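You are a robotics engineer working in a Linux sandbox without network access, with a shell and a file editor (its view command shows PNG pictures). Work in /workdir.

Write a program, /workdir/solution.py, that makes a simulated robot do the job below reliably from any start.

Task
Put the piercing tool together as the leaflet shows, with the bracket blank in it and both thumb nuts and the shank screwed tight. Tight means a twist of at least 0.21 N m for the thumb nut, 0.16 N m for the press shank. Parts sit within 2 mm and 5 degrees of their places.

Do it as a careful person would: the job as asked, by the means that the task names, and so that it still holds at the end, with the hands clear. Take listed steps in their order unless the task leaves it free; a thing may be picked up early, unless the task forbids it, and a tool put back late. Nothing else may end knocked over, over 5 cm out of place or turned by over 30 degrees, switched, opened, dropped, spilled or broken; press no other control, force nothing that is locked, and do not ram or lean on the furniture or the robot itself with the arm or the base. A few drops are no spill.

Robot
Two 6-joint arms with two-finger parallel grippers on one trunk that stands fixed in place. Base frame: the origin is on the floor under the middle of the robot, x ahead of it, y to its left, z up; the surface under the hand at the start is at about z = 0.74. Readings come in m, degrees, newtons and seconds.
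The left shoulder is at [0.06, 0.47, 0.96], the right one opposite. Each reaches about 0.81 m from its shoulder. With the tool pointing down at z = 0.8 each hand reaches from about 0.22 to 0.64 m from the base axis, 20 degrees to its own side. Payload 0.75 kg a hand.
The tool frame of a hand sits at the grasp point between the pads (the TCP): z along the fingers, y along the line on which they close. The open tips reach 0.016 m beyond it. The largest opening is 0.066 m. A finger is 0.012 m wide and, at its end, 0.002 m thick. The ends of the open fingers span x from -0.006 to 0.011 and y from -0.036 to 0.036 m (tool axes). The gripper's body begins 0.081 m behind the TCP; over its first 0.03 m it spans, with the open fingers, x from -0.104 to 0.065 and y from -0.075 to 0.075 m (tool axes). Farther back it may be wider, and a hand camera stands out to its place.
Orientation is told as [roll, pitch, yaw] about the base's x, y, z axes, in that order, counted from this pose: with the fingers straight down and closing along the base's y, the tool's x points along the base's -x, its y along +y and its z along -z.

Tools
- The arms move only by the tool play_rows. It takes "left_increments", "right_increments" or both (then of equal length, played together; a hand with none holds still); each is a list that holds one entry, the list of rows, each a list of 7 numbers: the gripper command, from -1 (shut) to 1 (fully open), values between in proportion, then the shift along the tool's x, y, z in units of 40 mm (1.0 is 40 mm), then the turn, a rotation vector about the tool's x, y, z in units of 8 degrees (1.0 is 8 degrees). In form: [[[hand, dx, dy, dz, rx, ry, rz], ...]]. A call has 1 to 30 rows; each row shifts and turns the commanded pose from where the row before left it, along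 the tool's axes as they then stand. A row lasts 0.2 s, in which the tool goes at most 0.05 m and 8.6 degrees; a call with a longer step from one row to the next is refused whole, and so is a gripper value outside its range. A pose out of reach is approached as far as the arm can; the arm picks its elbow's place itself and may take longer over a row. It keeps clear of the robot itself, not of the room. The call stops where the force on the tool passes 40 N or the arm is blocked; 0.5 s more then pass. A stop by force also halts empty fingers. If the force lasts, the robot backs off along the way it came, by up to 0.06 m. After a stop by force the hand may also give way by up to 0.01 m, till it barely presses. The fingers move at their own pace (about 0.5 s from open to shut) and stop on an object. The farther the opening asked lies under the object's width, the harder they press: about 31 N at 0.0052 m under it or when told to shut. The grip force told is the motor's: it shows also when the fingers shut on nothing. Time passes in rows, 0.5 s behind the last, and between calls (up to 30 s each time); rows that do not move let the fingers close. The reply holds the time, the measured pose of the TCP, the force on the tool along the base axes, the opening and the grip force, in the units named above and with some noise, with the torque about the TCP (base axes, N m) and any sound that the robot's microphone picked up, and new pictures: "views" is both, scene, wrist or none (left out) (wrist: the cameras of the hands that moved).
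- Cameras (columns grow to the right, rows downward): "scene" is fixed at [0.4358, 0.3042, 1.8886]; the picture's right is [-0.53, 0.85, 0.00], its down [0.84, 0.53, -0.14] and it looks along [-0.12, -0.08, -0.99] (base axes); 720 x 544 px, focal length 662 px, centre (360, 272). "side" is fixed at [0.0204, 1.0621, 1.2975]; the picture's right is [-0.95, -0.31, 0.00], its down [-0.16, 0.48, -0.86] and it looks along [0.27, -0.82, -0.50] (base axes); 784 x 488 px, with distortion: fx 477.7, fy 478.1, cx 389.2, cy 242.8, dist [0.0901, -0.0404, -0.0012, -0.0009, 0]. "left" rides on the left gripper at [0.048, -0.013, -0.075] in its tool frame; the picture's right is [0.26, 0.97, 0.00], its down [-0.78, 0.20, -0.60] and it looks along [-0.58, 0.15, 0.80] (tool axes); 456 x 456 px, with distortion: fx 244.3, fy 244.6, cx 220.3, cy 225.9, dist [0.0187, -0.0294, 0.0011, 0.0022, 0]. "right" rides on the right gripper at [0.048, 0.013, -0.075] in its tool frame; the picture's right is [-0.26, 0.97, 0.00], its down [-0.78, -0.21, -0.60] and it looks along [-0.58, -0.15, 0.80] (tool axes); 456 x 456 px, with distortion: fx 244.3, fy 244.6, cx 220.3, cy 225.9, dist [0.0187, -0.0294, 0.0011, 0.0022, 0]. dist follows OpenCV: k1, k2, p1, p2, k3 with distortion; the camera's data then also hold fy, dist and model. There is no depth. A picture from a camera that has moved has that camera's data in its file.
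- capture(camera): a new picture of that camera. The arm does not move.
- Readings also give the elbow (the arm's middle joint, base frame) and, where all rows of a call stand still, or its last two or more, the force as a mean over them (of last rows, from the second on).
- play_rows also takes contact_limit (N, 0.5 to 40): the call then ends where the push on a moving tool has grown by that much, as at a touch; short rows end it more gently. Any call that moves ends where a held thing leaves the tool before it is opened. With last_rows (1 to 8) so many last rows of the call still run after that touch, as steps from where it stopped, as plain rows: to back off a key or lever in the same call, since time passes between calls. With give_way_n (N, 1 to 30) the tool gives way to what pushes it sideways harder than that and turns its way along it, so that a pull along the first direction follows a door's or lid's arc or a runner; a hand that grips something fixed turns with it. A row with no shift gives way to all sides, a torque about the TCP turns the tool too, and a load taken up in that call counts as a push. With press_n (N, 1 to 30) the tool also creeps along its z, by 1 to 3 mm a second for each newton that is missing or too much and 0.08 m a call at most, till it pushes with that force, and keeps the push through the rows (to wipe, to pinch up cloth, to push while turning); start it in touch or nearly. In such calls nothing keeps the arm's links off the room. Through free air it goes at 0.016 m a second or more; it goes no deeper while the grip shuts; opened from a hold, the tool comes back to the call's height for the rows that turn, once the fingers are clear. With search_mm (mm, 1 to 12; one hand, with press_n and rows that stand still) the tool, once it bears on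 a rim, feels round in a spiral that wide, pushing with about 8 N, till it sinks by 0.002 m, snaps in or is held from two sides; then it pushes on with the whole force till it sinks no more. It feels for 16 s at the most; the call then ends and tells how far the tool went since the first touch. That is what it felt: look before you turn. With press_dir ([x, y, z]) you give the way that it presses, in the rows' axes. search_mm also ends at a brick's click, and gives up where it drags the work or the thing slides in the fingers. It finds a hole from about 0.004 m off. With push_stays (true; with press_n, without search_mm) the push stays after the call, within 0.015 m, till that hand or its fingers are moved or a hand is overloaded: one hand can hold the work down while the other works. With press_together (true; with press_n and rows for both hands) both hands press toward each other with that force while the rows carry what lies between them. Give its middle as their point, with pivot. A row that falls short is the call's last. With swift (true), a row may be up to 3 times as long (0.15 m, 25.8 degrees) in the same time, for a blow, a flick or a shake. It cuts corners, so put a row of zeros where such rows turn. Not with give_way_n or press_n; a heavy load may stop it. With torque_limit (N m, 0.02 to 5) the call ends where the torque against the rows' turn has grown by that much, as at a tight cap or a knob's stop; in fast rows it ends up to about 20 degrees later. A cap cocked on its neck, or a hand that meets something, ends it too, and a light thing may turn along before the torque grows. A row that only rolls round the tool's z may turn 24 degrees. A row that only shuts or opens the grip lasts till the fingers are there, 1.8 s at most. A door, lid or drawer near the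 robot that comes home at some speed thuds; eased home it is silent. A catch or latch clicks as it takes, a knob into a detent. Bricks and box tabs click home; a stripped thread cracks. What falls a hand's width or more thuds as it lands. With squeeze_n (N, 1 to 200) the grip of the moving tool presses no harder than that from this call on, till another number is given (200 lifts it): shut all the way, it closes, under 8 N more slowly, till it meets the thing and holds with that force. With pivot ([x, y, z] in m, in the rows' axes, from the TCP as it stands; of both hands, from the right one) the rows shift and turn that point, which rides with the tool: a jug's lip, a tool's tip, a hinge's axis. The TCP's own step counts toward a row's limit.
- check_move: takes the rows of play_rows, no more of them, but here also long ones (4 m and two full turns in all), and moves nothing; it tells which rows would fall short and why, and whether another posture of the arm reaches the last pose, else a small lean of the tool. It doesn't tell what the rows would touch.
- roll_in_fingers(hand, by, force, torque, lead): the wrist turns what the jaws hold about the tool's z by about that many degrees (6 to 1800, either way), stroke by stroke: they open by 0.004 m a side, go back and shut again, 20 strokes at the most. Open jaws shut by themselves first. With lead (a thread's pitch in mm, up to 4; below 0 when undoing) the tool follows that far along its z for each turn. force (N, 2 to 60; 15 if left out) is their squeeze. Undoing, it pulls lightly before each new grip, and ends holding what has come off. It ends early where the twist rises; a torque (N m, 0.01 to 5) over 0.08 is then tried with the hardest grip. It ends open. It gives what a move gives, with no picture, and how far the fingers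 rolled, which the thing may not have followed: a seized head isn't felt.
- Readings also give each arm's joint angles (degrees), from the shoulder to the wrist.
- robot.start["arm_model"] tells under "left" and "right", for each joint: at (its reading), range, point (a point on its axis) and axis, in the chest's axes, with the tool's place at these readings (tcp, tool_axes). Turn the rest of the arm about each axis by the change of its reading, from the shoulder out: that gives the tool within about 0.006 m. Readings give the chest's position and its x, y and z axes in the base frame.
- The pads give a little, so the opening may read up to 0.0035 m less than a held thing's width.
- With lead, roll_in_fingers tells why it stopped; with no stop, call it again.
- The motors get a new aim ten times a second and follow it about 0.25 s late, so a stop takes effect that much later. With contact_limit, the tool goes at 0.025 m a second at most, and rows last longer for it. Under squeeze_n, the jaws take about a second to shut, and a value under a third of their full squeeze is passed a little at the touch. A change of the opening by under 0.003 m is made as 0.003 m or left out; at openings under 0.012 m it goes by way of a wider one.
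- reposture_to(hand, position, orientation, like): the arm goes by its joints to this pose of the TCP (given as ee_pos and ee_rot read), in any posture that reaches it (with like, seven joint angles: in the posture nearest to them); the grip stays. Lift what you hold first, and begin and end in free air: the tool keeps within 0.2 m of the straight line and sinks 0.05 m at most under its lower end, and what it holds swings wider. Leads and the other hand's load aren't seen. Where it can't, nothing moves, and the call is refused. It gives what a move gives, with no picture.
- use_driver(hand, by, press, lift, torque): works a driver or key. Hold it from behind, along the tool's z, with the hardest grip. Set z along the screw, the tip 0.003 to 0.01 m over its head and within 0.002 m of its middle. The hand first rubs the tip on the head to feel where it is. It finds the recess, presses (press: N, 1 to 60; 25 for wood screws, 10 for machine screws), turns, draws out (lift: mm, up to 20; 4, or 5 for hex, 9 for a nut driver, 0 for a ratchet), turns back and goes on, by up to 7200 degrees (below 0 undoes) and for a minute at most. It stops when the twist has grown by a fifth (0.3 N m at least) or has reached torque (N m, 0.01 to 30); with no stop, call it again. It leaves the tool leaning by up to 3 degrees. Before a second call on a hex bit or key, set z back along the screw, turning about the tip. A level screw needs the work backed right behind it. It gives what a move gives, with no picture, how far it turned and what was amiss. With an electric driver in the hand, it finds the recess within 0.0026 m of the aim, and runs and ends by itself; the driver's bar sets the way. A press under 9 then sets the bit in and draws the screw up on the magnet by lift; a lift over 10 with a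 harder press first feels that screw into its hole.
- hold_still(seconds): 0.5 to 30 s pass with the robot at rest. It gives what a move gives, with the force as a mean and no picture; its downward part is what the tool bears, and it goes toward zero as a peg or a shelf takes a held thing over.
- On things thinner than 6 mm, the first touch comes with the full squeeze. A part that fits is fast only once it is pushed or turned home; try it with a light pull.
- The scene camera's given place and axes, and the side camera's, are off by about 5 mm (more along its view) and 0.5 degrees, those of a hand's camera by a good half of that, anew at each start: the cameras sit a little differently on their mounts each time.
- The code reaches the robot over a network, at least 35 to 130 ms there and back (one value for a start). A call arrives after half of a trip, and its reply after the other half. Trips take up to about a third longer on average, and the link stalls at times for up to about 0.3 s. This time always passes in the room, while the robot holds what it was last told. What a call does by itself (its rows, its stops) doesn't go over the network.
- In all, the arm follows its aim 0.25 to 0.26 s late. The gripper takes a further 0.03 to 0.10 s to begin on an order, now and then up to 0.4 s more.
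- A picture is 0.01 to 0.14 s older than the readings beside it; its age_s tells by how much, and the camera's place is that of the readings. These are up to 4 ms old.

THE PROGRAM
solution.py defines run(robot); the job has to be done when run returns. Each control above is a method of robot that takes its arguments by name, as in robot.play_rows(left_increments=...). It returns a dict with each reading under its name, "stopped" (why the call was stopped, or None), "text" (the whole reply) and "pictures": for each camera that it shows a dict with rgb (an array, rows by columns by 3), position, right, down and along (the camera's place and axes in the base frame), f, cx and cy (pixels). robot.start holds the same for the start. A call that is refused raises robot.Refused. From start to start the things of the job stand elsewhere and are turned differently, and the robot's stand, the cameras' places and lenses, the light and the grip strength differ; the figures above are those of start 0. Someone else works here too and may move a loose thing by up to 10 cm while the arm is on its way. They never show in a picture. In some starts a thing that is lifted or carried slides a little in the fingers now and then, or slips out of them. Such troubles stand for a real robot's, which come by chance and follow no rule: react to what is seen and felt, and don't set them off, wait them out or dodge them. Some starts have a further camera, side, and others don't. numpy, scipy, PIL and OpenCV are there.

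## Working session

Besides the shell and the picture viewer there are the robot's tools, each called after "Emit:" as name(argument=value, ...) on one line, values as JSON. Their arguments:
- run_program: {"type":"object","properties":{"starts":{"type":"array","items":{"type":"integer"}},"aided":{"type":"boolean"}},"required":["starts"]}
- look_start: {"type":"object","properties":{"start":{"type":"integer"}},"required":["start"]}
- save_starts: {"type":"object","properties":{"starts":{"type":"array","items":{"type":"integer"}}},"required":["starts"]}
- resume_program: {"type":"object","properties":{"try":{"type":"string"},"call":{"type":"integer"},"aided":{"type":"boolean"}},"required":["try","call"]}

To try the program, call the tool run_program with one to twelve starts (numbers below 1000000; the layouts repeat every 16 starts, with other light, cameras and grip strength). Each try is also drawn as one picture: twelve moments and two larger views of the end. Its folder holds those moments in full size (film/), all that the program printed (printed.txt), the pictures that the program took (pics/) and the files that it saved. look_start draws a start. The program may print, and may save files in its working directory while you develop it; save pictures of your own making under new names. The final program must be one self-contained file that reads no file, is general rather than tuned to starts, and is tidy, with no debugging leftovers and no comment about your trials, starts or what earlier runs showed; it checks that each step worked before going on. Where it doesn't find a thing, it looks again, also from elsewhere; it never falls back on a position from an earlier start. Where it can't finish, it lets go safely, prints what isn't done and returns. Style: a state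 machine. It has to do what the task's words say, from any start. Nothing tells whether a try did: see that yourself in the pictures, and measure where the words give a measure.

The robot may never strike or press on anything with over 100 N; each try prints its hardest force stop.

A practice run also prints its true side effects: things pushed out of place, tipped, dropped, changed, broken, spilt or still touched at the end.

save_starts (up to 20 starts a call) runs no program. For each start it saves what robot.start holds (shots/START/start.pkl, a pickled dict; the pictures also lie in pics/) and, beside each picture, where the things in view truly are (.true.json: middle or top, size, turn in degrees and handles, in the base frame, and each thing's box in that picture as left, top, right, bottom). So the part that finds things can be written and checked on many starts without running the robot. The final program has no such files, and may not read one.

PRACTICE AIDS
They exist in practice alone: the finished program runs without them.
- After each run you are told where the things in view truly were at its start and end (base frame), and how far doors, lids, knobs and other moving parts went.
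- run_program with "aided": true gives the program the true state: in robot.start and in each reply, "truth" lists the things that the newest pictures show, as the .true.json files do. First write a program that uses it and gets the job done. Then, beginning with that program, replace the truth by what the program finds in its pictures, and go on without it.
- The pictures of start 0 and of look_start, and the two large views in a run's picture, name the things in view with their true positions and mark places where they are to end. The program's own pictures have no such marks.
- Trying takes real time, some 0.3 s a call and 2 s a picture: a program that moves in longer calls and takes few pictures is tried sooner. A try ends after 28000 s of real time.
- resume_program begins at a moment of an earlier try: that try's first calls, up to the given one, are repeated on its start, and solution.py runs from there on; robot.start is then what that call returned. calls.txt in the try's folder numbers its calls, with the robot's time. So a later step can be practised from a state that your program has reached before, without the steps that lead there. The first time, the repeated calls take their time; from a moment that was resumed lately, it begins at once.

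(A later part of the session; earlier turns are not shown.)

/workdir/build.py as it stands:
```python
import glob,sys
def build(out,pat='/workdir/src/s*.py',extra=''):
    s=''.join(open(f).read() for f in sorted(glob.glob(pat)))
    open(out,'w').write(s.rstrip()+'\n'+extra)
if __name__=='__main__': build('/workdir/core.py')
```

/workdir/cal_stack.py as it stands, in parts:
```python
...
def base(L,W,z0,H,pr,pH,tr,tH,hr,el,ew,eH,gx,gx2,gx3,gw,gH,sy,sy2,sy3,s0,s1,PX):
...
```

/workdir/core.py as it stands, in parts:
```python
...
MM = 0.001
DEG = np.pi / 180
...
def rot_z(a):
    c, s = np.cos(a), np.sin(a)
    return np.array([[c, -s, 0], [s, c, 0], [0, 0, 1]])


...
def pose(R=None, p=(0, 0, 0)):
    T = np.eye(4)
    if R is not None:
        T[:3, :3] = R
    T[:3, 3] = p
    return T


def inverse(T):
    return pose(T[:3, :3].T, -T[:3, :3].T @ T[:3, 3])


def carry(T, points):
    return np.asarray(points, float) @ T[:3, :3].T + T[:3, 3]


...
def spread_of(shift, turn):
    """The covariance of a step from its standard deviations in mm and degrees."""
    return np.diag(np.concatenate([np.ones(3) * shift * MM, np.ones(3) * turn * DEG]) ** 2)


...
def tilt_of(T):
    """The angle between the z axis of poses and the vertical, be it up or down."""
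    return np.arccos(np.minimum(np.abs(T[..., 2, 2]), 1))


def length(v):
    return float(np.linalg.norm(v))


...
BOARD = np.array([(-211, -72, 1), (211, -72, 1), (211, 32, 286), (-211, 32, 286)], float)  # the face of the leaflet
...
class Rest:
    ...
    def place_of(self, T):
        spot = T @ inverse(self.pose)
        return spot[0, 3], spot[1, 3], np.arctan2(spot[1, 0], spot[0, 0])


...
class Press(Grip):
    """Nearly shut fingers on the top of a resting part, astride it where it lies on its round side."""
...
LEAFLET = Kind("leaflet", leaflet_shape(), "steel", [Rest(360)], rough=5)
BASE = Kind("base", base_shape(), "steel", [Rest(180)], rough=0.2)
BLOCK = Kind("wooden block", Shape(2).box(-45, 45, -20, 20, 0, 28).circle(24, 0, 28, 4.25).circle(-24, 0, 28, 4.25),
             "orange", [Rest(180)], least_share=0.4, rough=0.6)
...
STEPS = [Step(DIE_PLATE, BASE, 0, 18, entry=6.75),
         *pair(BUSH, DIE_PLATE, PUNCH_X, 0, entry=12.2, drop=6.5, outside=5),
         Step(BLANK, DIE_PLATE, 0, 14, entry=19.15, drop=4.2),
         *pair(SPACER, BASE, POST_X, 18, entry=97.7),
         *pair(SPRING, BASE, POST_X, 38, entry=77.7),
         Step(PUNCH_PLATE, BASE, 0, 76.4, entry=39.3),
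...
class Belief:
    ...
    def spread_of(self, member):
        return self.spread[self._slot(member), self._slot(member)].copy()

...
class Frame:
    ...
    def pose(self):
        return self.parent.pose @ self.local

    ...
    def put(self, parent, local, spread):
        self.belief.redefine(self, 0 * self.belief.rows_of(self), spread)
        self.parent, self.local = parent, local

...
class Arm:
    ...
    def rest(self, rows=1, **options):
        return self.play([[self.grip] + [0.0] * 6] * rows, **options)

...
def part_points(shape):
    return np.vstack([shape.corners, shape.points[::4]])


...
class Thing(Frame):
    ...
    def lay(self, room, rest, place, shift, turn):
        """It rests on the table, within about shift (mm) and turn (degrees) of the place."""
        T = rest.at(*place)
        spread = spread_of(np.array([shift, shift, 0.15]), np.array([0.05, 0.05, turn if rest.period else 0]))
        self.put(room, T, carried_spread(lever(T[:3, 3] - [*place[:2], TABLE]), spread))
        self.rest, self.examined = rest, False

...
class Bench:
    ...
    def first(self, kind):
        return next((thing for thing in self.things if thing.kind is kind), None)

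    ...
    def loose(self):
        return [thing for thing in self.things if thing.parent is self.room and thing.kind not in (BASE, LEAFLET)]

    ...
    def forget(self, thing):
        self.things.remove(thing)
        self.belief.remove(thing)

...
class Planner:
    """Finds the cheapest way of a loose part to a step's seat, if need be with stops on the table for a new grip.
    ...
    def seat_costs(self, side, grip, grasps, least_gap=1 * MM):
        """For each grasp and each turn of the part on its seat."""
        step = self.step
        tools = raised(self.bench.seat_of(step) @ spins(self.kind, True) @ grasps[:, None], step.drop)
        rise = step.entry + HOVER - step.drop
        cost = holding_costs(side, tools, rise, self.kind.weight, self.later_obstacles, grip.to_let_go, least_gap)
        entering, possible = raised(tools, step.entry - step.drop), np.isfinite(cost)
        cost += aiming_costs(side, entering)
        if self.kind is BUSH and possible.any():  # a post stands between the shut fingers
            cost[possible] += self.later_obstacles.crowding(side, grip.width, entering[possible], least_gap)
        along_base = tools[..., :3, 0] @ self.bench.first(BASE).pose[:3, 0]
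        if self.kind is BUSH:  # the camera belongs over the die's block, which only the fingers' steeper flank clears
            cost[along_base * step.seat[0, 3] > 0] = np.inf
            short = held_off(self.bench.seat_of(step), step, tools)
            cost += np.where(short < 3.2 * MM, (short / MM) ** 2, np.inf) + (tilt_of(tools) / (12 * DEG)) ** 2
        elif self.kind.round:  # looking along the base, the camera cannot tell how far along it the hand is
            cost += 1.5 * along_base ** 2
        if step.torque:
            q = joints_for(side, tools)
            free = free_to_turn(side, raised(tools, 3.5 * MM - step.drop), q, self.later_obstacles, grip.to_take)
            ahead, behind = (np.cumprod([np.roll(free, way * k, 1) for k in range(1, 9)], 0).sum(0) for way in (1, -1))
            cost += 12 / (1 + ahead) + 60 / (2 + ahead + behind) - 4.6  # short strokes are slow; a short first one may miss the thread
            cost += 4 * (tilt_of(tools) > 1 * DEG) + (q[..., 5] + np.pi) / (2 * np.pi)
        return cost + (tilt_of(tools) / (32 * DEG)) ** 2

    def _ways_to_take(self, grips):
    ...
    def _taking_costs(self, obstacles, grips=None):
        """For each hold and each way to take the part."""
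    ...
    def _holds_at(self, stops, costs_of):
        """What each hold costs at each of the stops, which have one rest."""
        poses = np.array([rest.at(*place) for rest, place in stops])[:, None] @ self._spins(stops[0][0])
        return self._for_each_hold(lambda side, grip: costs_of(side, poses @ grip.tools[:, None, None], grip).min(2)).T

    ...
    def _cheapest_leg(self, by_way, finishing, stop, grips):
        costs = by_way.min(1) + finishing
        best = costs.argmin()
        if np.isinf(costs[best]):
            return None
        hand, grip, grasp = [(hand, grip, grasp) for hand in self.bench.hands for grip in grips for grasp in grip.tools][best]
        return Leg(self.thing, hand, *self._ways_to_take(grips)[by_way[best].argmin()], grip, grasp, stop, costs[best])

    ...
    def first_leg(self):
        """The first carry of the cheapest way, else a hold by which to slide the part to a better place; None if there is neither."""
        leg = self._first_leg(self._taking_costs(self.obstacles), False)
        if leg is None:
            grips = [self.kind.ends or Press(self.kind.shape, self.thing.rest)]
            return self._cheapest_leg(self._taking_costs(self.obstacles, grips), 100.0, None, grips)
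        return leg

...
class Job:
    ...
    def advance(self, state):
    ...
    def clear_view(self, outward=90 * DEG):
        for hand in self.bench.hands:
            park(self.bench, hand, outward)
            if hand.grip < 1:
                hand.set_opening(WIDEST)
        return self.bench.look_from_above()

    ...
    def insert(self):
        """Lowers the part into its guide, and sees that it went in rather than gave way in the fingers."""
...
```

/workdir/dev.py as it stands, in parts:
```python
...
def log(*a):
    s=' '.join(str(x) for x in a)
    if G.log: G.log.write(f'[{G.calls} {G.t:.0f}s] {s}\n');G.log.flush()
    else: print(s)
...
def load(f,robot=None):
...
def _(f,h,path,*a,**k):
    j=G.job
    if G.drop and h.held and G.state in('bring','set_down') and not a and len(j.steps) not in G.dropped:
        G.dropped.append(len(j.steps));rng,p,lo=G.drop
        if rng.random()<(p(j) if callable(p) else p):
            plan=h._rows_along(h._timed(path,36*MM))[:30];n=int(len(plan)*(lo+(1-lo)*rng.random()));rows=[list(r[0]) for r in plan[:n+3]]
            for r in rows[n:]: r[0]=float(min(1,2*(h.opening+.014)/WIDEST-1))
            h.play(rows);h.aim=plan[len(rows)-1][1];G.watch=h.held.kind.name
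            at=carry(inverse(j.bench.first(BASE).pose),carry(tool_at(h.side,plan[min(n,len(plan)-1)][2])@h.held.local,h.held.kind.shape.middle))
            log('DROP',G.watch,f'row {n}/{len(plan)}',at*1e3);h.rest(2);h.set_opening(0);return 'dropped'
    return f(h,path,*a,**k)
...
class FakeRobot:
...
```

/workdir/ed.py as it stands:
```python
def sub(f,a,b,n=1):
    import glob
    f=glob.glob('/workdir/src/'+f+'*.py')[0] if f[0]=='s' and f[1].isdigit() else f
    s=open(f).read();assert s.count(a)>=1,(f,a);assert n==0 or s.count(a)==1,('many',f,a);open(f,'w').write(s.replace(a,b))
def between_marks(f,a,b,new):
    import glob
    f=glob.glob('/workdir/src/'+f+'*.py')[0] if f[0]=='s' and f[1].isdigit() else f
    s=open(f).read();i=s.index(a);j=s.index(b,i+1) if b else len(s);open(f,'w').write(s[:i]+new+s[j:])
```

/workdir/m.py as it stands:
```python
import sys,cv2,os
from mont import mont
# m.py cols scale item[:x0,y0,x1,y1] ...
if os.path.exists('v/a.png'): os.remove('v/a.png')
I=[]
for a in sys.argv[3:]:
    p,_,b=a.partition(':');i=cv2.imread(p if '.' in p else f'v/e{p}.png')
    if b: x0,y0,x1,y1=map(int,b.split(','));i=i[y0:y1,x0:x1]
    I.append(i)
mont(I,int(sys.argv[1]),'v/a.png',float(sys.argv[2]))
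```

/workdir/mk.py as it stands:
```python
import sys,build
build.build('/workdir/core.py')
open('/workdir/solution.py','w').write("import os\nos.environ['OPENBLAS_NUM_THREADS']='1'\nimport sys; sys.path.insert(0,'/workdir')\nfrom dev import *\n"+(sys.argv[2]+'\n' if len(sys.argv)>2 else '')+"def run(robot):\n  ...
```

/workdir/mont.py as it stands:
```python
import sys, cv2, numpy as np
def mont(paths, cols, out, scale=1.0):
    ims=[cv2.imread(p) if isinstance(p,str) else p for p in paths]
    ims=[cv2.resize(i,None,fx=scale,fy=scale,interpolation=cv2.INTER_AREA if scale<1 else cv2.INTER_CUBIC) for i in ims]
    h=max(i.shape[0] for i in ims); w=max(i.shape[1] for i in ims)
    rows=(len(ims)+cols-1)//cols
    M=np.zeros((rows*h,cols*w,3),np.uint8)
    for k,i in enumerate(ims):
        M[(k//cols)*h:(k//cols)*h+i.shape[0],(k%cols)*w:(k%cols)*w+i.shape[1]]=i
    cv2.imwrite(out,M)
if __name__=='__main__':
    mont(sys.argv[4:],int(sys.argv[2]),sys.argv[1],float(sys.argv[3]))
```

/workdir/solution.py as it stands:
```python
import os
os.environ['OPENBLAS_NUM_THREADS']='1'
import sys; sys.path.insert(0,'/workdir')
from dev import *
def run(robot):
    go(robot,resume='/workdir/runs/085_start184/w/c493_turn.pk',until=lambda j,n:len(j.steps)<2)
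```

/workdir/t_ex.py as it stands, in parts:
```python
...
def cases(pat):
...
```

```bash
cd /workdir && grep "STATE\|mean\|PRINT\|DONE\|nut True" runs/086_start184/log.txt | sed 's/  */ /g; s/cpu.*//; s/thumb nut on the left//; s/ [0-9]*s\]/]/; s/STATE //' | cut -c1-100 | tr '\n' ' '
```

```text
[493] turn   [494] return_to_screw   [497] see497 thumb nut True 0.92 n84 d1.5 [-0.2 0.6 -0.2 -0.1 -0.2 -0. ] [502] regrip   [505] see505 thumb nut True 0.70 n152 d2.6 [-0.3 -0.6 0.4 0. -0.1 -0. ] [507] PRINT Trouble: the fingers miss the thumb nut [507] recover   [512] check   [516] see516 thumb nut True 0.70 n164 d1.2 [-0.1 -0.1 0.2 -0.3 0.1 -0. ] [519] take_back   [522] see522 thumb nut True 0.91 n62 d1.4 [ 0. 0.3 -0.2 -0.1 -0.1 0. ] [530] lose_placed   [530] choose   [534] search   [546] choose   [549] search   [549] look_closely   [555] choose   [558] search   [566] choose   [569] search   [611] choose   [614] search   [614] look_closely   [621] choose   [624] search   [624] look_closely   [630] choose   [633] search   [633] look_closely   [639] choose   [642] search   [691] choose   [694] search   [694] look_closely   [701] choose   [704] search   [704] look_closely   [712] choose   [715] search   [715] look_closely   [721] choose   [724] search   [724] look_closely   [730] choose   [733] search   [733] give_up   [733] finish   [733] report   [733] PRINT Not done: , press shank 
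```

```bash
cd /workdir && (awk -F'[][ ]' '$2>=480' runs/085_start184/log.txt; awk -F'[][ ]' '$2<=512' runs/086_start184/log.txt) | grep -v "plate True" | sed 's/  */ /g; s/ b \[.*\]//; s/cpu.*//; s/thumb nut on the left//' | cut -c1-140; A=runs/085_start184/w; W=runs/086_start184/w; python m.py 3 0.6 $A/o473.jpg $A/o480.jpg $A/o485.jpg $W/o497.jpg $W/o505.jpg $W/o516.jpg
```

```text
[480 2076s] see480 base True 0.93 n591 d0.9 [-0.2 0.2 0.1 -0.1 0. 0. ]
[480 2076s] see480 thumb nut True 0.69 n337 d1.7 [ 0.2 0.1 0. -0.9 1. -0.8]
[480 2076s] STATE insert  
[481 2077s] move l 2.5 off [-0.4 0.6 0.1 -0.4 0.4 0.3] F [ 1.8 -0.2 1.2] 
[482 2078s] move l 3.7 off [ 1. 0.4 2.7 -0.1 -0.1 0.5] F [-0.9 0. 3.9] 
[483 2080s] move l 5.0 off [ 2.1 0.3 1.5 0.1 -0.4 0.4] F [1.3 0.3 1.1] 
[484 2081s] move l 3.6 off [ 0.9 0.1 0.6 0.1 -0.4 0.1] F [-0.4 0.3 -0.4] 
[485 2082s] see485 thumb nut True 0.75 n321 d1.9 [-0.2 0.4 -0.1 -0.8 -0.7 -0.7]
[485 2082s] STATE start_thread  
[486 2083s] move l 3.1 off [ 0.3 0. 2.1 -0.2 -0.1 0.1] F [ 0.8 -0.2 5. ] 
[487 2085s] move l 4.8 off [ 0.5 0. 4.7 -0.9 -0.3 0.3] F [-4.8 5.8 8.8] 
[488 2089s] move l 26.2 off [ 0.9 21.2 0.2 2.4 2.6 0.7] F [-26.5 25.3 4.2] 
[488 2089s] roll 100 -> 100 tw 0.08 o 26.9 [-1.1 1.2 2.5] 
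[489 2090s] move l 2.0 off [-0.4 0.4 -1.9 -0. -0. -0.2] F [-3.2 1.4 -5.6] 
[490 2091s] move l 3.4 off [-0.4 0.4 -3.4 -0. 0.2 -0.3] F [ 5.9 -3.5 -6.8] 
[491 2091s] move l 4.9 off [-0.4 0.4 -4.9 0. 0.3 -0.3] F [ -0.4 -0.1 -10.5] 
[492 2092s] move l 6.4 off [-0.3 0.4 -6.4 0. 0.3 -0.2] F [ 7.9 -3. -7.2] 
[493 2093s] move l 0.0 off [ 0.1 0.1 -0. -0. -0. 0.1] F [ 6.6 -1.9 2.9] 
[493 2093s] STATE turn  
[493 0s] STATE turn  
[494 2097s] move l 30.0 off [-0.2 -0.9 1.7 -0.7 -0.4 -0.1] F [ 0.5 0.7 -2.2] 
[494 2097s] STATE return_to_screw  
[495 2098s] grip l 38.4 -> 38.1 0.2 
[496 2102s] move l 16.7 off [ 3. -1.1 -0.3 -0.3 -0. -0.2] F [ 0. -1.4 2.3] 
[497 2102s] see497 base True 0.86 n809 d0.5 [-0.1 0.3 -0.1 0.1 -0. -0.1]
[497 2102s] see497 thumb nut True 0.92 n84 d1.5 [-0.2 0.6 -0.2 -0.1 -0.2 -0. ]
[498 2104s] move l 3.4 off [ 1. -0.8 -0.5 0. 0.1 -0.2] F [ 3.6 -0.7 -1.5] 
[499 2105s] move l 10.0 off [-0.8 -0.9 0.4 -0.1 0.2 0.2] F [0.6 0.6 1.6] 
[500 2106s] move l 10.4 off [-1.8 0.1 0.5 -0.2 0.3 0.2] F [0.1 1.2 0.9] 
[501 2107s] move l 10.3 off [ 0.8 -0.1 2. -0.4 -0.4 0.3] F [ 0.1 -0.1 2.2] 
[502 2108s] move l 3.5 off [ 0.3 0. 0.5 -0.1 -0.2 0.3] F [-1.8 1.2 0.7] 
[502 2108s] STATE regrip  
[503 2109s] move l 0.0 off [ 0.3 -0.4 0.4 -0.2 0. 0.1] F [ 2.3 -0.7 -0.3] 
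[504 2111s] move l 3.6 off [-1.8 -0.5 -0.1 0.2 0.1 -0.1] F [ 2.7 -1.3 -0.9] 
[504 2111s] roll -20 -> -20 tw 0.02 o 38.1 [ 0.5 -1.8 0.4] 
[505 2111s] see505 base True 0.84 n662 d1.1 [-0.5 0.1 -0.3 -0.1 0.1 0. ]
[505 2111s] see505 thumb nut True 0.70 n152 d2.6 [-0.3 -0.6 0.4 0. -0.1 -0. ]
[506 2113s] grip l 0.0 -> 7.3 33.1 
[507 2114s] grip l 38.4 -> 38.1 0.0 
[507 2114s] PRINT Trouble: the fingers miss the thumb nut
[507 2114s] STATE recover  
[509 2116s] move l 39.8 off [-0.1 0. -1.2 -0.1 0. -0.1] F [ 0.5 0.3 -2.7] 
[512 2119s] STATE check  
```

View /workdir/v/a.png

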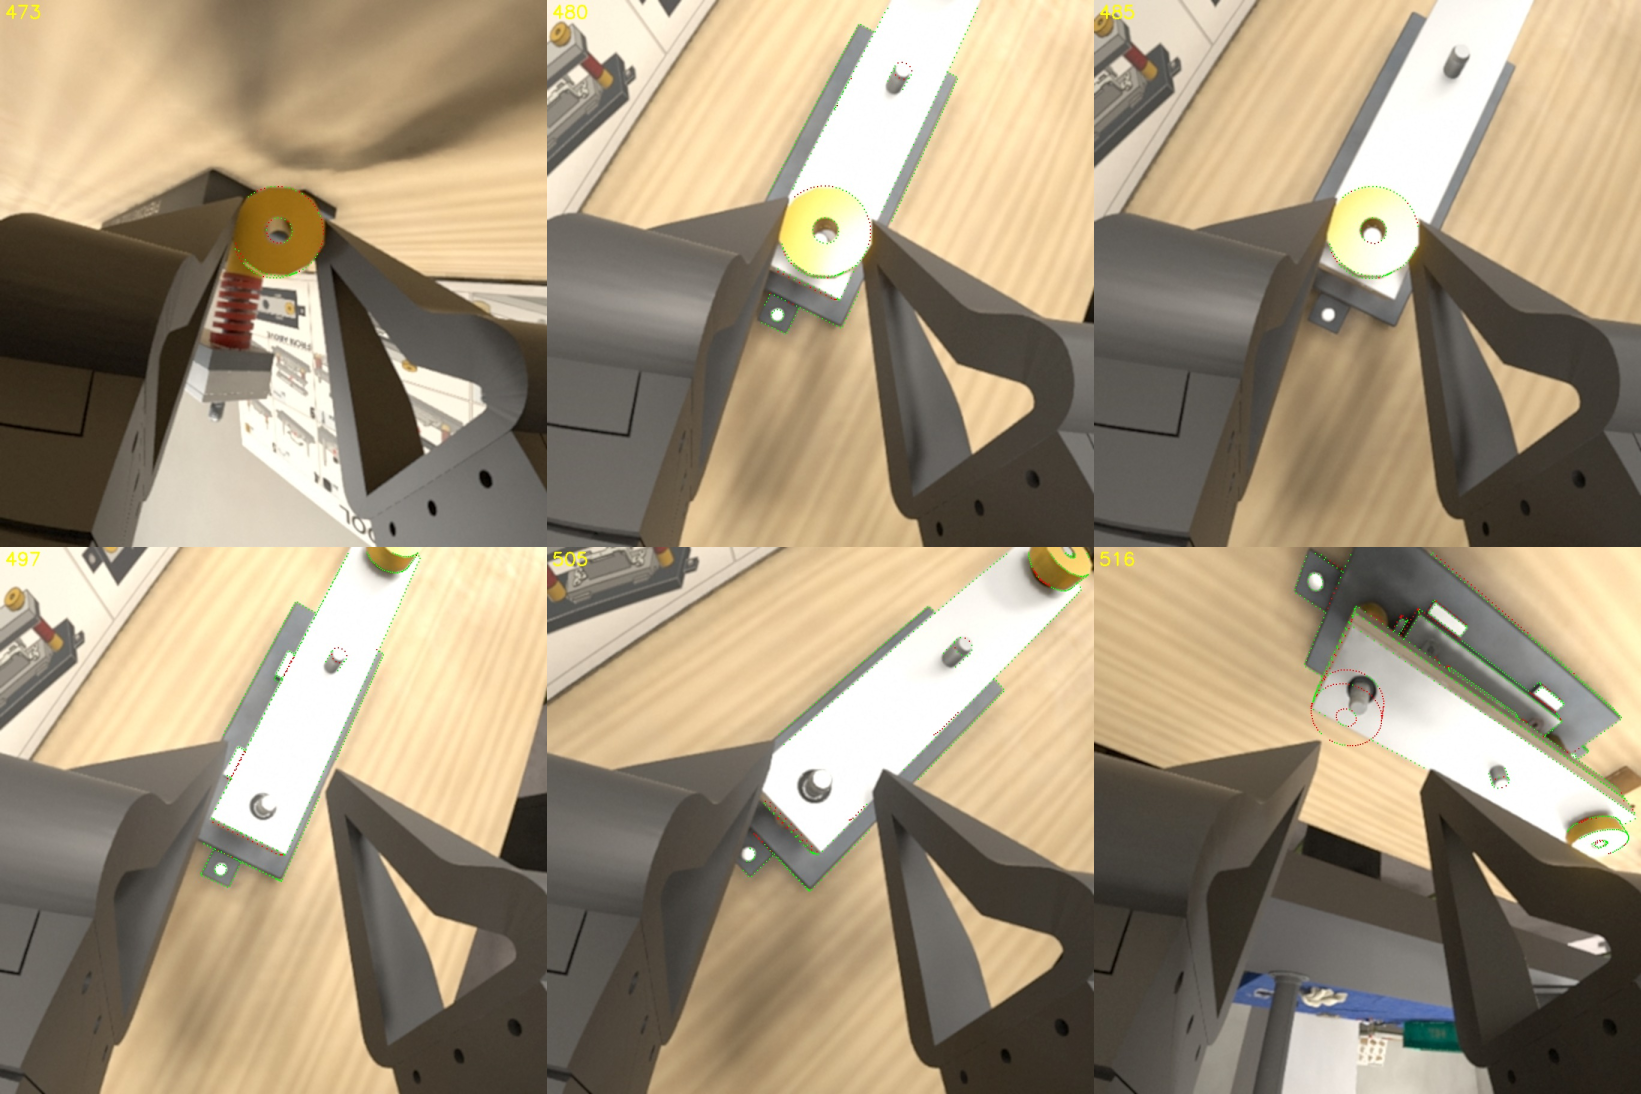

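```bash
cd /workdir && ls runs/086_start184/film runs/085_start184/film | tr '\n' ' '; diff <(head -1244 runs/085_start184/calls.txt) <(head -1244 runs/086_start184/calls.txt) | head -8; diff <(head -1244 runs/085_start184/calls.txt) <(head -1244 runs/086_start184/calls.txt) | grep '^>' | head -2; sed -n 1244p runs/086_start184/calls.txt; python m.py 3 0.8 $(ls runs/085_start184/film/* | tail -1) $(ls runs/086_start184/film/* | head -2)
```

```text
runs/085_start184/film: 00_1585s.png 01_1669s.png 02_1757s.png 03_1816s.png 04_1855s.png 05_1889s.png 06_1889s.png 07_1926s.png 08_1970s.png 09_2006s.png 10_2039s.png 11_2093s.png  runs/086_start184/film: 00_1816s.png 01_2027s.png 02_2139s.png 03_2210s.png 04_2271s.png 05_2406s.png 06_2437s.png 07_2492s.png 08_2650s.png 09_2715s.png 10_2743s.png 11_2770s.png 1133,1244c1133,1244
< 1133 1874.5 s play_rows
< 1134 1875.3 s play_rows
< 1135 1876.2 s play_rows
< 1136 1877.2 s play_rows
< 1137 1878.5 s play_rows
< 1138 1879.3 s reposture_to
< 1139 1880.1 s play_rows
> 1133 1874.7 s play_rows
> 1134 1875.5 s play_rows
1244 2095.2 s play_rows
```

View /workdir/v/a.png

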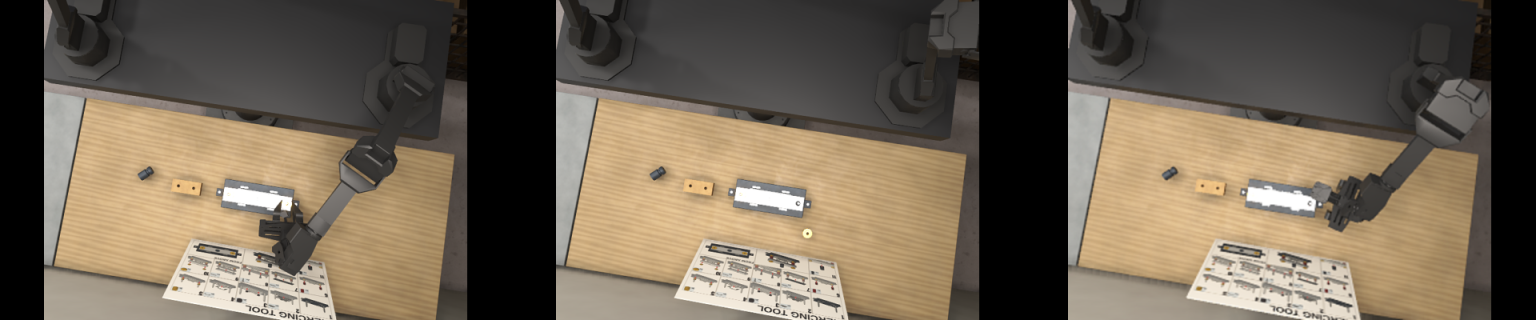

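```bash
cd /workdir && grep -h "plan \(nut\|shank\).*stop None" runs/0[4-7]*/log.txt | sed 's/.*plan \([a-z]*\).* lean \(-\?[0-9]*\) .*/\1 \2/' | sort | uniq -c | sort -k2,2 -k3,3n | tr '\n' ';'
```

```text
      1 nut -176;      3 nut -70;      2 nut -32;      2 nut -26;      4 nut -20;      4 nut -15;      1 nut -10;      2 nut -6;     46 nut -0;      2 nut 38;      3 shank -32;      1 shank -10;     18 shank -0;
```

```bash
cd /workdir && python - <<'E'
from ed import *
sub('s65','''            cost += 4 * (tilt_of(tools) > 1 * DEG) + (q[..., 5] + np.pi) / (2 * np.pi)
''','''            cost += 4 * (tilt_of(tools) > 1 * DEG) + (q[..., 5] + np.pi) / (2 * np.pi)
            cost += (np.maximum(tilt_of(tools) - 32 * DEG, 0) / (3 * DEG)) ** 2  # a flat hand wrenches at the screw as it swings round
''')
E
python build.py; cat > /tmp/sw.py <<'E'
import os; os.environ['OPENBLAS_NUM_THREADS']='1'
import sys; sys.path.insert(0,'/workdir')
import dev; from dev import *
from multiprocessing import Pool
dev.log=lambda *a:None
def against(b,kind,rest,x,yaw):
    L=b.first(LEAFLET);T=pose(rot_z(yaw))@rest.pose;p=carry(T,part_points(kind.shape))/MM
    gap=(np.interp(p[:,2],BOARD[1:3,2],BOARD[1:3,1])-p[:,1]).min()*MM
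    return rest.place_of(L.pose@pose(p=(x,gap,0))@T)
def one(a):
    run,k=a;f=sorted(glob.glob(f'/workdir/runs/{run}/w/c*_choose.pk'),key=os.path.getmtime)[0]
    job,_,_=load(f,FakeRobot());b=job.bench;base=b.first(BASE);step=STEPS[k];kind=step.kind
    for t in b.loose():
        if t.kind is not BLOCK: b.forget(t)
    for s in STEPS[:k]:
        t=Thing(b.room,s.kind,s.kind.rests[0],(0,0,0),1,1);t.put(base,s.place,spread_of(.5,.1));b.things.append(t)
    x0=carry(inverse(b.first(LEAFLET).pose),base.middle)[0];out=[]
    for dx in (-.12,0,.12):
        o=''
        for yaw in ((0,45,90) if kind.rests[1].period<4 else (0,45,90,270)):
            t=Thing(b.room,kind,kind.rests[1],against(b,kind,kind.rests[1],np.clip(x0+dx,-.18,.18),yaw*DEG),1,1);b.things.append(t)
            l=Planner(b,t,step).first_leg();b.forget(t)
            o+='-' if not l else 'P' if isinstance(l.grip,Press) else 'g' if l.grip is kind.grip else 'o'
        out.append(o)
    return f'{run[-3:]} {kind.name[-6:]}: '+' '.join(out)
if __name__=='__main__':
    with Pool(2) as p: print(' | '.join(p.map(one,[(r,k) for r in ('075_start170','075_start172','075_start160') for k in (1,4,6,9,12,14)])))
E
time python /tmp/sw.py
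```

```text
170 e bush: oPP oPP oPP | 170 spacer: oPg oPg oPg | 170 spring: oPg oPg oPg | 170  punch: PPgg PPgg PPgg | 170 mb nut: PPPP PPPP PPPP | 170  shank: oggg ooPP oggg | 172 e bush: oPP oPP oPP | 172 spacer: oPg oPg oPg | 172 spring: oPg oPg oPg | 172  punch: PPgg -PPg PPgg | 172 mb nut: PPPP PPPP PPoP | 172  shank: PPPg PPPP oggg | 160 e bush: oPP oPP oPP | 160 spacer: oPg oPg oPg | 160 spring: oPg oPg oPg | 160  punch: PPgg PPgg PPgg | 160 mb nut: PPog PPog PPog | 160  shank: oggg oggg oggg
real	2m19.948s
user	3m37.002s
sys	0m8.491s
```

```bash
cd /workdir && cat >> dev.py <<'E'
def against(b,kind,rest,x,yaw,off=0):
    L=b.first(LEAFLET);T=pose(rot_z(yaw))@rest.pose;p=carry(T,part_points(kind.shape))/MM
    gap=(np.interp(p[:,2],BOARD[1:3,2],BOARD[1:3,1])-p[:,1]).min()*MM
    return rest.place_of(L.pose@pose(p=(x,gap-off,0))@T)
def planter(cases):
    """before those steps, lays the part against the leaflet's board"""
    def until(j,name):
        k=len(STEPS)-len(j.steps)
        if name!='choose' or k not in cases: return False
        dx,yaw=cases.pop(k);b=j.bench;kind=j.steps[0].kind;rest=kind.rests[1];L=b.first(LEAFLET)
        try:
            early=j.clear_view().picture
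            x=np.clip(carry(inverse(L.pose),b.first(BASE).middle)[0]+dx,-.18,.18)
            for _ in range(4):
                stop=(rest,against(b,kind,rest,x,yaw*DEG,.032));legs=[]
                for t in b.loose():
                    if t.kind is kind:
                        P=Planner(b,t,j.steps[0]);legs.append(P._cheapest_leg(P._taking_costs(P.obstacles),P._holds_at([stop],P.table_costs)[0],stop,kind.grips))
                j.leg=min(filter(None,legs),key=lambda l:l.cost);s=j.pick;names=[]
                while s!=j.choose: names.append(s.__name__);s=s()
                if 'set_down' in names: break
            t=j.leg.thing;here=t.place;t.lay(b.room,rest,against(b,kind,rest,x,yaw*DEG,.001),1,1);goal=t.middle
            P=Planner(b,t,j.steps[0]);g=[Press(kind.shape,rest)];j.leg=P._cheapest_leg(P._taking_costs(P.obstacles,g),100.,None,g);t.lay(b.room,rest,here,1.5,2)
            w=core.way_into_the_open;core.way_into_the_open=lambda b,h,t:(goal-t.middle)*[1,1,0]
            try:
                s=j.pick
                while s!=j.choose: s=s()
            finally: core.way_into_the_open=w
            for t in b.loose():
                if length(t.middle-goal)<.04: b.forget(t)
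            j.earlier=kind,early;log('LANDED planted',kind.name,goal*1e3)
        except Exception as e:
            log('LANDED planting failed',repr(e));s=j.recover
            while s!=j.choose: s=j.advance(s)
    return until
E
python mk.py "until=planter({1:(-.12,45),4:(-.05,45),6:(0,0),9:(.12,0),12:(.1,0)})"
```

```text
(no output)
```

Emit:
run_program(starts=[160,185])

```text
start 160: the program ran to its end; ended at 1739 s after 1255 calls; force stops 0; side effects: none; picture: runs/087_start160/film.png
truly, at the start (base frame, m): die plate middle [0.279, 0.358, 0.759], turned -97.0 degrees; bracket blank middle [0.284, 0.63, 0.75], turned 57.0 degrees; punch plate middle [0.507, 0.517, 0.745], turned 135.0 degrees; top plate middle [0.487, -0.025, 0.753], turned 98.0 degrees; die bush middle [0.469, 0.119, 0.747], turned 13.0 degrees; brass spacer middle [0.205, 0.263, 0.75], turned -64.0 degrees; die spring middle [0.226, 0.194, 0.759], turned -12.0 degrees; piercing punch middle [0.392, -0.214, 0.745], turned -134.0 degrees; die bush middle [0.378, 0.321, 0.747], turned 148.0 degrees; brass spacer middle [0.458, 0.28, 0.75], turned 44.0 degrees; die spring middle [0.215, 0.401, 0.759], turned -71.0 degrees; piercing punch middle [0.327, -0.165, 0.745], turned 175.0 degrees; thumb nut middle [0.301, -0.044, 0.747], turned 138.0 degrees; thumb nut middle [0.294, -0.249, 0.747], turned -115.0 degrees; press shank middle [0.284, 0.074, 0.753], turned 13.0 degrees; leaflet middle [0.613, 0.202, 0.883], turned -89.0 degrees
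truly, at the end (base frame, m): die plate middle [0.386, 0.155, 0.777], turned 90.0 degrees; bracket blank middle [0.385, 0.155, 0.782], turned -90.0 degrees; punch plate middle [0.386, 0.154, 0.821], turned 90.0 degrees; top plate middle [0.386, 0.154, 0.839], turned 90.0 degrees; die bush middle [0.385, 0.113, 0.765], turned -135.0 degrees; brass spacer middle [0.386, 0.239, 0.768], turned -19.0 degrees; die spring middle [0.385, 0.07, 0.797], turned -13.0 degrees; piercing punch middle [0.386, 0.113, 0.812], turned 117.0 degrees; die bush middle [0.385, 0.195, 0.765], turned -80.0 degrees; brass spacer middle [0.385, 0.07, 0.768], turned -1.0 degrees; die spring middle [0.385, 0.239, 0.797], turned -70.0 degrees; piercing punch middle [0.385, 0.196, 0.812], turned 112.0 degrees; thumb nut middle [0.385, 0.071, 0.848], turned 148.0 degrees; thumb nut middle [0.385, 0.239, 0.848], turned 161.0 degrees; press shank middle [0.386, 0.154, 0.863], turned 150.0 degrees
[1255] The piercing tool is together, with the nuts and the shank tight.
end report ALL calls 1255 t 1739 cpu 117

start 185: the program ran to its end; ended at 2107 s after 1389 calls; force stops 0; side effects: none; picture: runs/087_start185/film.png
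truly, at the start (base frame, m): die plate middle [0.267, -0.016, 0.759], turned -94.0 degrees; bracket blank middle [0.375, 0.532, 0.75], turned -13.0 degrees; punch plate middle [0.457, 0.372, 0.745], turned -163.0 degrees; top plate middle [0.497, -0.042, 0.753], turned -103.0 degrees; die bush middle [0.387, -0.04, 0.747], turned -1.0 degrees; brass spacer middle [0.344, -0.057, 0.75], turned 93.0 degrees; die spring middle [0.424, 0.282, 0.759], turned 134.0 degrees; piercing punch middle [0.587, -0.169, 0.745], turned -74.0 degrees; die bush middle [0.463, 0.459, 0.747], turned -76.0 degrees; brass spacer middle [0.301, 0.23, 0.75], turned 16.0 degrees; die spring middle [0.509, 0.258, 0.759], turned 116.0 degrees; piercing punch middle [0.323, 0.126, 0.745], turned -166.0 degrees; thumb nut middle [0.438, -0.21, 0.747], turned -170.0 degrees; thumb nut middle [0.332, -0.187, 0.747], turned -101.0 degrees; press shank middle [0.685, -0.217, 0.753], turned -66.0 degrees; leaflet middle [0.664, 0.105, 0.883], turned -90.0 degrees
truly, at the end (base frame, m): die plate middle [0.436, 0.104, 0.777], turned -90.0 degrees; bracket blank middle [0.436, 0.104, 0.782], turned -90.0 degrees; punch plate middle [0.435, 0.106, 0.821], turned -90.0 degrees; top plate middle [0.435, 0.105, 0.839], turned 90.0 degrees; die bush middle [0.435, 0.146, 0.765], turned -76.0 degrees; brass spacer middle [0.435, 0.022, 0.768], turned -175.0 degrees; die spring middle [0.435, 0.189, 0.797], turned 113.0 degrees; piercing punch middle [0.435, 0.147, 0.812], turned 115.0 degrees; die bush middle [0.435, 0.063, 0.765], turned -167.0 degrees; brass spacer middle [0.435, 0.189, 0.768], turned 66.0 degrees; die spring middle [0.435, 0.021, 0.797], turned -139.0 degrees; piercing punch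 middle [0.436, 0.064, 0.812], turned 81.0 degrees; thumb nut middle [0.435, 0.189, 0.848], turned 131.0 degrees; thumb nut middle [0.435, 0.021, 0.848], turned -20.0 degrees; press shank middle [0.435, 0.105, 0.863], turned 176.0 degrees
[1389] The piercing tool is together, with the nuts and the shank tight.
end report ALL calls 1389 t 2106 cpu 108
```

```bash
cd /workdir; grep -h "LANDED" runs/087_start*/log.txt | cut -c1-200; ls runs | tail -4; cat solution.py
```

```text
[109 289s] LANDED planting failed ValueError('min() iterable argument is empty')
[222 450s] LANDED planting failed ValueError('min() iterable argument is empty')
[312 582s] LANDED planting failed ValueError('min() iterable argument is empty')
[444 769s] LANDED planting failed ValueError('min() iterable argument is empty')
[567 949s] LANDED planting failed ValueError('min() iterable argument is empty')
[91 204s] LANDED planting failed ValueError('min() iterable argument is empty')
[213 386s] LANDED planting failed ValueError('min() iterable argument is empty')
[315 541s] LANDED planting failed ValueError('min() iterable argument is empty')
[445 749s] LANDED planting failed ValueError('min() iterable argument is empty')
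[613 1016s] LANDED planting failed ValueError('min() iterable argument is empty')
085_start184
086_start184
087_start160
087_start185
import os
os.environ['OPENBLAS_NUM_THREADS']='1'
import sys; sys.path.insert(0,'/workdir')
from dev import *
def run(robot):
    go(robot,until=planter({1:(-.12,45),4:(-.05,45),6:(0,0),9:(.12,0),12:(.1,0)}))
```

```bash
cd /workdir && python mk.py "until=lambda j,n:True"
```

```text
(no output)
```

Emit:
resume_program(try="087_start160", call=1)

```text
start 160: the program crashed; ended at 5 s after 0 calls; force stops 0; side effects: none; picture: runs/088_start160/film.png
truly, at the start (base frame, m): die plate middle [0.279, 0.358, 0.759], turned -97.0 degrees; bracket blank middle [0.284, 0.63, 0.75], turned 57.0 degrees; punch plate middle [0.507, 0.517, 0.745], turned 135.0 degrees; top plate middle [0.487, -0.025, 0.753], turned 98.0 degrees; die bush middle [0.469, 0.119, 0.747], turned 13.0 degrees; brass spacer middle [0.205, 0.263, 0.75], turned -64.0 degrees; die spring middle [0.226, 0.194, 0.759], turned -12.0 degrees; piercing punch middle [0.392, -0.214, 0.745], turned -134.0 degrees; die bush middle [0.378, 0.321, 0.747], turned 148.0 degrees; brass spacer middle [0.458, 0.28, 0.75], turned 44.0 degrees; die spring middle [0.215, 0.401, 0.759], turned -71.0 degrees; piercing punch middle [0.327, -0.165, 0.745], turned 175.0 degrees; thumb nut middle [0.301, -0.044, 0.747], turned 138.0 degrees; thumb nut middle [0.294, -0.249, 0.747], turned -115.0 degrees; press shank middle [0.284, 0.074, 0.753], turned 13.0 degrees; leaflet middle [0.613, 0.202, 0.883], turned -89.0 degrees
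truly, at the end (base frame, m): die plate middle [0.279, 0.358, 0.759], turned -97.0 degrees; bracket blank middle [0.284, 0.63, 0.75], turned 57.0 degrees; punch plate middle [0.507, 0.517, 0.745], turned 135.0 degrees; top plate middle [0.487, -0.025, 0.753], turned 98.0 degrees; die bush middle [0.469, 0.119, 0.747], turned 13.0 degrees; brass spacer middle [0.205, 0.263, 0.75], turned -64.0 degrees; die spring middle [0.226, 0.194, 0.759], turned -12.0 degrees; piercing punch middle [0.392, -0.214, 0.745], turned -134.0 degrees; die bush middle [0.378, 0.321, 0.747], turned 148.0 degrees; brass spacer middle [0.458, 0.28, 0.75], turned 44.0 degrees; die spring middle [0.215, 0.401, 0.759], turned -71.0 degrees; piercing punch middle [0.327, -0.165, 0.745], turned 175.0 degrees; thumb nut middle [0.301, -0.044, 0.747], turned 138.0 degrees; thumb nut middle [0.294, -0.249, 0.747], turned -115.0 degrees; press shank middle [0.284, 0.074, 0.753], turned 13.0 degrees; leaflet middle [0.613, 0.202, 0.883], turned -89.0 degrees
Traceback (most recent call last):
  File "solution.py", line 6, in run
    go(robot,until=lambda j,n:True)
    ~~^^^^^^^^^^^^^^^^^^^^^^^^^^^^^
  File "/workdir/dev.py", line 184, in go
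    job,name=Job(R),first or 'find_base'
             ~~~^^^
  File "/workdir/core.py", line 2337, in __init__
    self.bench = Bench(robot)
                 ~~~~~^^^^^^^
  File "/workdir/core.py", line 1581, in __init__
    self.hands = [Hand(robot, side, self.belief) for side in SIDES]
                  ~~~~^^^^^^^^^^^^^^^^^^^^^^^^^^
  File "/workdir/core.py", line 1037, in __init__
    mount = inverse(self.read_pose) @ Picture(robot.start["pictures"][side]).told_pose
                                              ~~~~~~~~~~~~~~~~~~~~~~~^^^^^^
KeyError: 'left'
```

```bash
cd /workdir && cp solution_080.keep solution.py && cmp solution.py runs/080_start184/solution.py && echo restored
```

```text
restored
```

```bash
cd /workdir; cmp solution.py solution_080.keep && echo same; wc -l solution.py; ls; python -m py_compile solution.py && echo ok
```

```text
same
3028 solution.py
__pycache__
base.pkl
blank.pkl
block.pkl
build.py
cal.py
cal_base.py
cal_blank.py
cal_finger.py
cal_more.py
cal_parts.py
cal_stack.py
core.py
crop.py
dev.py
die.pkl
e.txt
e1.py
e2.py
ed.py
ends.py
ex1.pk
ex2.pk
exp_survey.py
fin.py
first_scenes.json
fr_an.py
hk.py
kfit.py
kin.py
lf.sh
lg.py
lq.sh
m.py
mk.py
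mont.py
nut.pkl
pics
pl.py
plot.py
pp.pkl
punch.pkl
rs.py
runs
shank.pkl
shots
show.py
sm.py
solution.py
solution_068.keep
solution_073.keep
solution_080.keep
src
src_bak_039
src_bak_050
src_bak_055
src_bak_064
src_bak_068
src_bak_073
src_bak_074
src_bak_080
st.sh
start0
store
t_all.py
t_bush.py
t_bush2.py
t_c.py
t_col.py
t_d.py
t_ekf.py
t_err.py
t_ex.py
t_f.py
t_find.py
t_grip.py
t_jump.py
t_leaf.py
t_map.py
t_plan.py
t_side.py
t_why.py
t_x.py
t_y.py
tp.pkl
tw.py
v
xlib.py
yw.py
ok
```

```bash
cd /workdir; grep -nE "^(import|from) " solution.py; echo '--- file access / aids / leftovers'; grep -nEi "\bopen\(|pickle|np\.load|np\.save|imwrite|imread|\.json|truth|debug|TODO|trial|earlier run|start [0-9]" solution.py; echo '--- prints'; grep -n "print(" solution.py; echo '--- tail'; tail -n 60 solution.py; mkdir -p /tmp/iso && cp solution.py /tmp/iso/ && cd /tmp/iso && python -c "import solution; print('imports alone', callable(solution.run))"
```

```text
7:import functools
9:import cv2
10:import numpy as np
11:from scipy import linalg, ndimage
12:from scipy.spatial import ConvexHull
13:from scipy.spatial.transform import Rotation
--- file access / aids / leftovers
--- prints
2340:            print("Trouble:", trouble)
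2385:                    unseen &= ~footprint(bench.first(kind), margin if close else 45 * MM)
3013:            print("Not done:", ", ".join(step.name for step in self.steps))
3015:            print("The piercing tool is together, with the nuts and the shank tight.")
3018:def footprint(thing, margin):
--- tail
                if self.leg.stop is None and length((thing.pose - self.seat)[:2, 3]) < 8 * MM:
                    self.fell = True
                    self.leave_on_seat(0)
                else:
                    bench.forget(thing)
                    hand.hold(None)
            if not hand.held and hand.grip < 0 and self.leg:
                hand.set_opening(self.leg.grip.to_let_go)
            hand.bias = np.zeros(6)
            if any(Route(bench, hand).rise() for _ in range(2)):
                hand.guess_aim()
                hand.reset_aim()
            elif hand.held:
                return self.leave_here
            if hand.held:
                self.leg.stop = Planner(bench, thing, self.steps[0], self.failures).way_out(self.leg)
                return self.set_down
        if self.giving_up or self.tries > MOST_TRIES:
            return self.give_up
        return self.check if self.placed else self.choose if self.ready else self.find_base

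    def leave_here(self):
        """Lowers a part that the arm cannot raise till it rests, and lets go of it."""
        hand, thing = self.leg.hand, self.leg.thing
        height = carry(thing.pose, thing.kind.shape.corners)[:, 2].min() - TABLE
        hand.bias = np.zeros(6)
        lower(hand, raised(hand.pose, -height - 5 * MM), 6 * MM, thing.kind.weight + 3)
        if length((thing.pose - self.seat)[:2, 3]) < 15 * MM:
            return self.release
        thing.lay(self.bench.room, thing.rest, thing.place, 6, 8)
        self.let_go(35 * MM)
        return self.give_up if self.giving_up else self.choose

    def give_up(self):
        self.giving_up = True
        return self.recover if any(hand.held for hand in self.bench.hands) else self.finish

    def finish(self):
        for hand in self.bench.hands:
            park(self.bench, hand)
        return self.report

    def report(self):
        if self.steps:
            print("Not done:", ", ".join(step.name for step in self.steps))
        else:
            print("The piercing tool is together, with the nuts and the shank tight.")


def footprint(thing, margin):
    mask = np.zeros(MAP_SIZE, np.uint8)
    fill_hull(mask, (carry(thing.pose, thing.kind.shape.corners)[:, :2] - MAP_CORNER) / CELL)
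    return cv2.dilate(mask, disc(margin)) > 0


def run(robot):
    job = Job(robot)
    state = job.find_base
    while state:
        state = job.advance(state)
imports alone True
```

```bash
cd /workdir; ls runs | tail -n 30; for d in $(ls -d runs/080* ); do echo "== $d"; find $d -name printed.txt | while read f; do echo "-- $f"; tail -n 14 $f | cut -c1-170; done; done
```

```text
075_start58
076_start172
077_start172
078_start172
079_start148
079_start170
079_start174
079_start178
079_start28
080_start176
080_start177
080_start179
080_start180
080_start181
080_start182
080_start183
080_start184
080_start185
080_start186
080_start188
080_start189
081_start184
082_start184
083_start184
084_start184
085_start184
086_start184
087_start160
087_start185
088_start160
== runs/080_start176
-- runs/080_start176/printed.txt
Trouble: stopped in row 8 (left hand): the held thing left the tool; the commanded pose is now the measured one
Trouble: stopped in row 6 (right hand): the held thing left the tool; the commanded pose is now the measured one
The piercing tool is together, with the nuts and the shank tight.
== runs/080_start177
-- runs/080_start177/printed.txt
Trouble: stopped in row 4 (left hand): the held thing left the tool; the commanded pose is now the measured one
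The piercing tool is together, with the nuts and the shank tight.
== runs/080_start179
-- runs/080_start179/printed.txt
Trouble: the fingers miss the press shank
The piercing tool is together, with the nuts and the shank tight.
== runs/080_start180
-- runs/080_start180/printed.txt
Trouble: stopped in row 4 (left hand): the held thing left the tool; the commanded pose is now the measured one
Trouble: the brass spacer has left the fingers
Trouble: stopped in row 6 (left hand): the held thing left the tool; the commanded pose is now the measured one
Trouble: stopped in row 12 (right hand): the held thing left the tool; the commanded pose is now the measured one
The piercing tool is together, with the nuts and the shank tight.
== runs/080_start181
-- runs/080_start181/printed.txt
Trouble: stopped in row 20 (left hand): the held thing left the tool; the commanded pose is now the measured one
Trouble: the piercing punch has turned in the fingers
Trouble: stopped in row 6 (left hand): the held thing left the tool; the commanded pose is now the measured one
The piercing tool is together, with the nuts and the shank tight.
== runs/080_start182
-- runs/080_start182/printed.txt
Trouble: stopped in row 8 (left hand): the held thing left the tool; the commanded pose is now the measured one
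Trouble: stopped in row 5 (right hand): the held thing left the tool; the commanded pose is now the measured one
Trouble: the fingers miss the thumb nut
The piercing tool is together, with the nuts and the shank tight.
== runs/080_start183
-- runs/080_start183/printed.txt
The piercing tool is together, with the nuts and the shank tight.
== runs/080_start184
-- runs/080_start184/printed.txt
Trouble: stopped in row 1 (left hand): the held thing left the tool; the commanded pose is now the measured one
Trouble: stopped in row 4 (left hand): the force on the tool passed its limit at 40 N (the readings are from after the stop); the commanded pose is now the measured one
Not done: thumb nut on the left, press shank
== runs/080_start185
-- runs/080_start185/printed.txt
The piercing tool is together, with the nuts and the shank tight.
== runs/080_start186
-- runs/080_start186/printed.txt
The piercing tool is together, with the nuts and the shank tight.
== runs/080_start188
-- runs/080_start188/printed.txt
Trouble: the die bush has turned in the fingers
The piercing tool is together, with the nuts and the shank tight.
== runs/080_start189
-- runs/080_start189/printed.txt
The piercing tool is together, with the nuts and the shank tight.
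```

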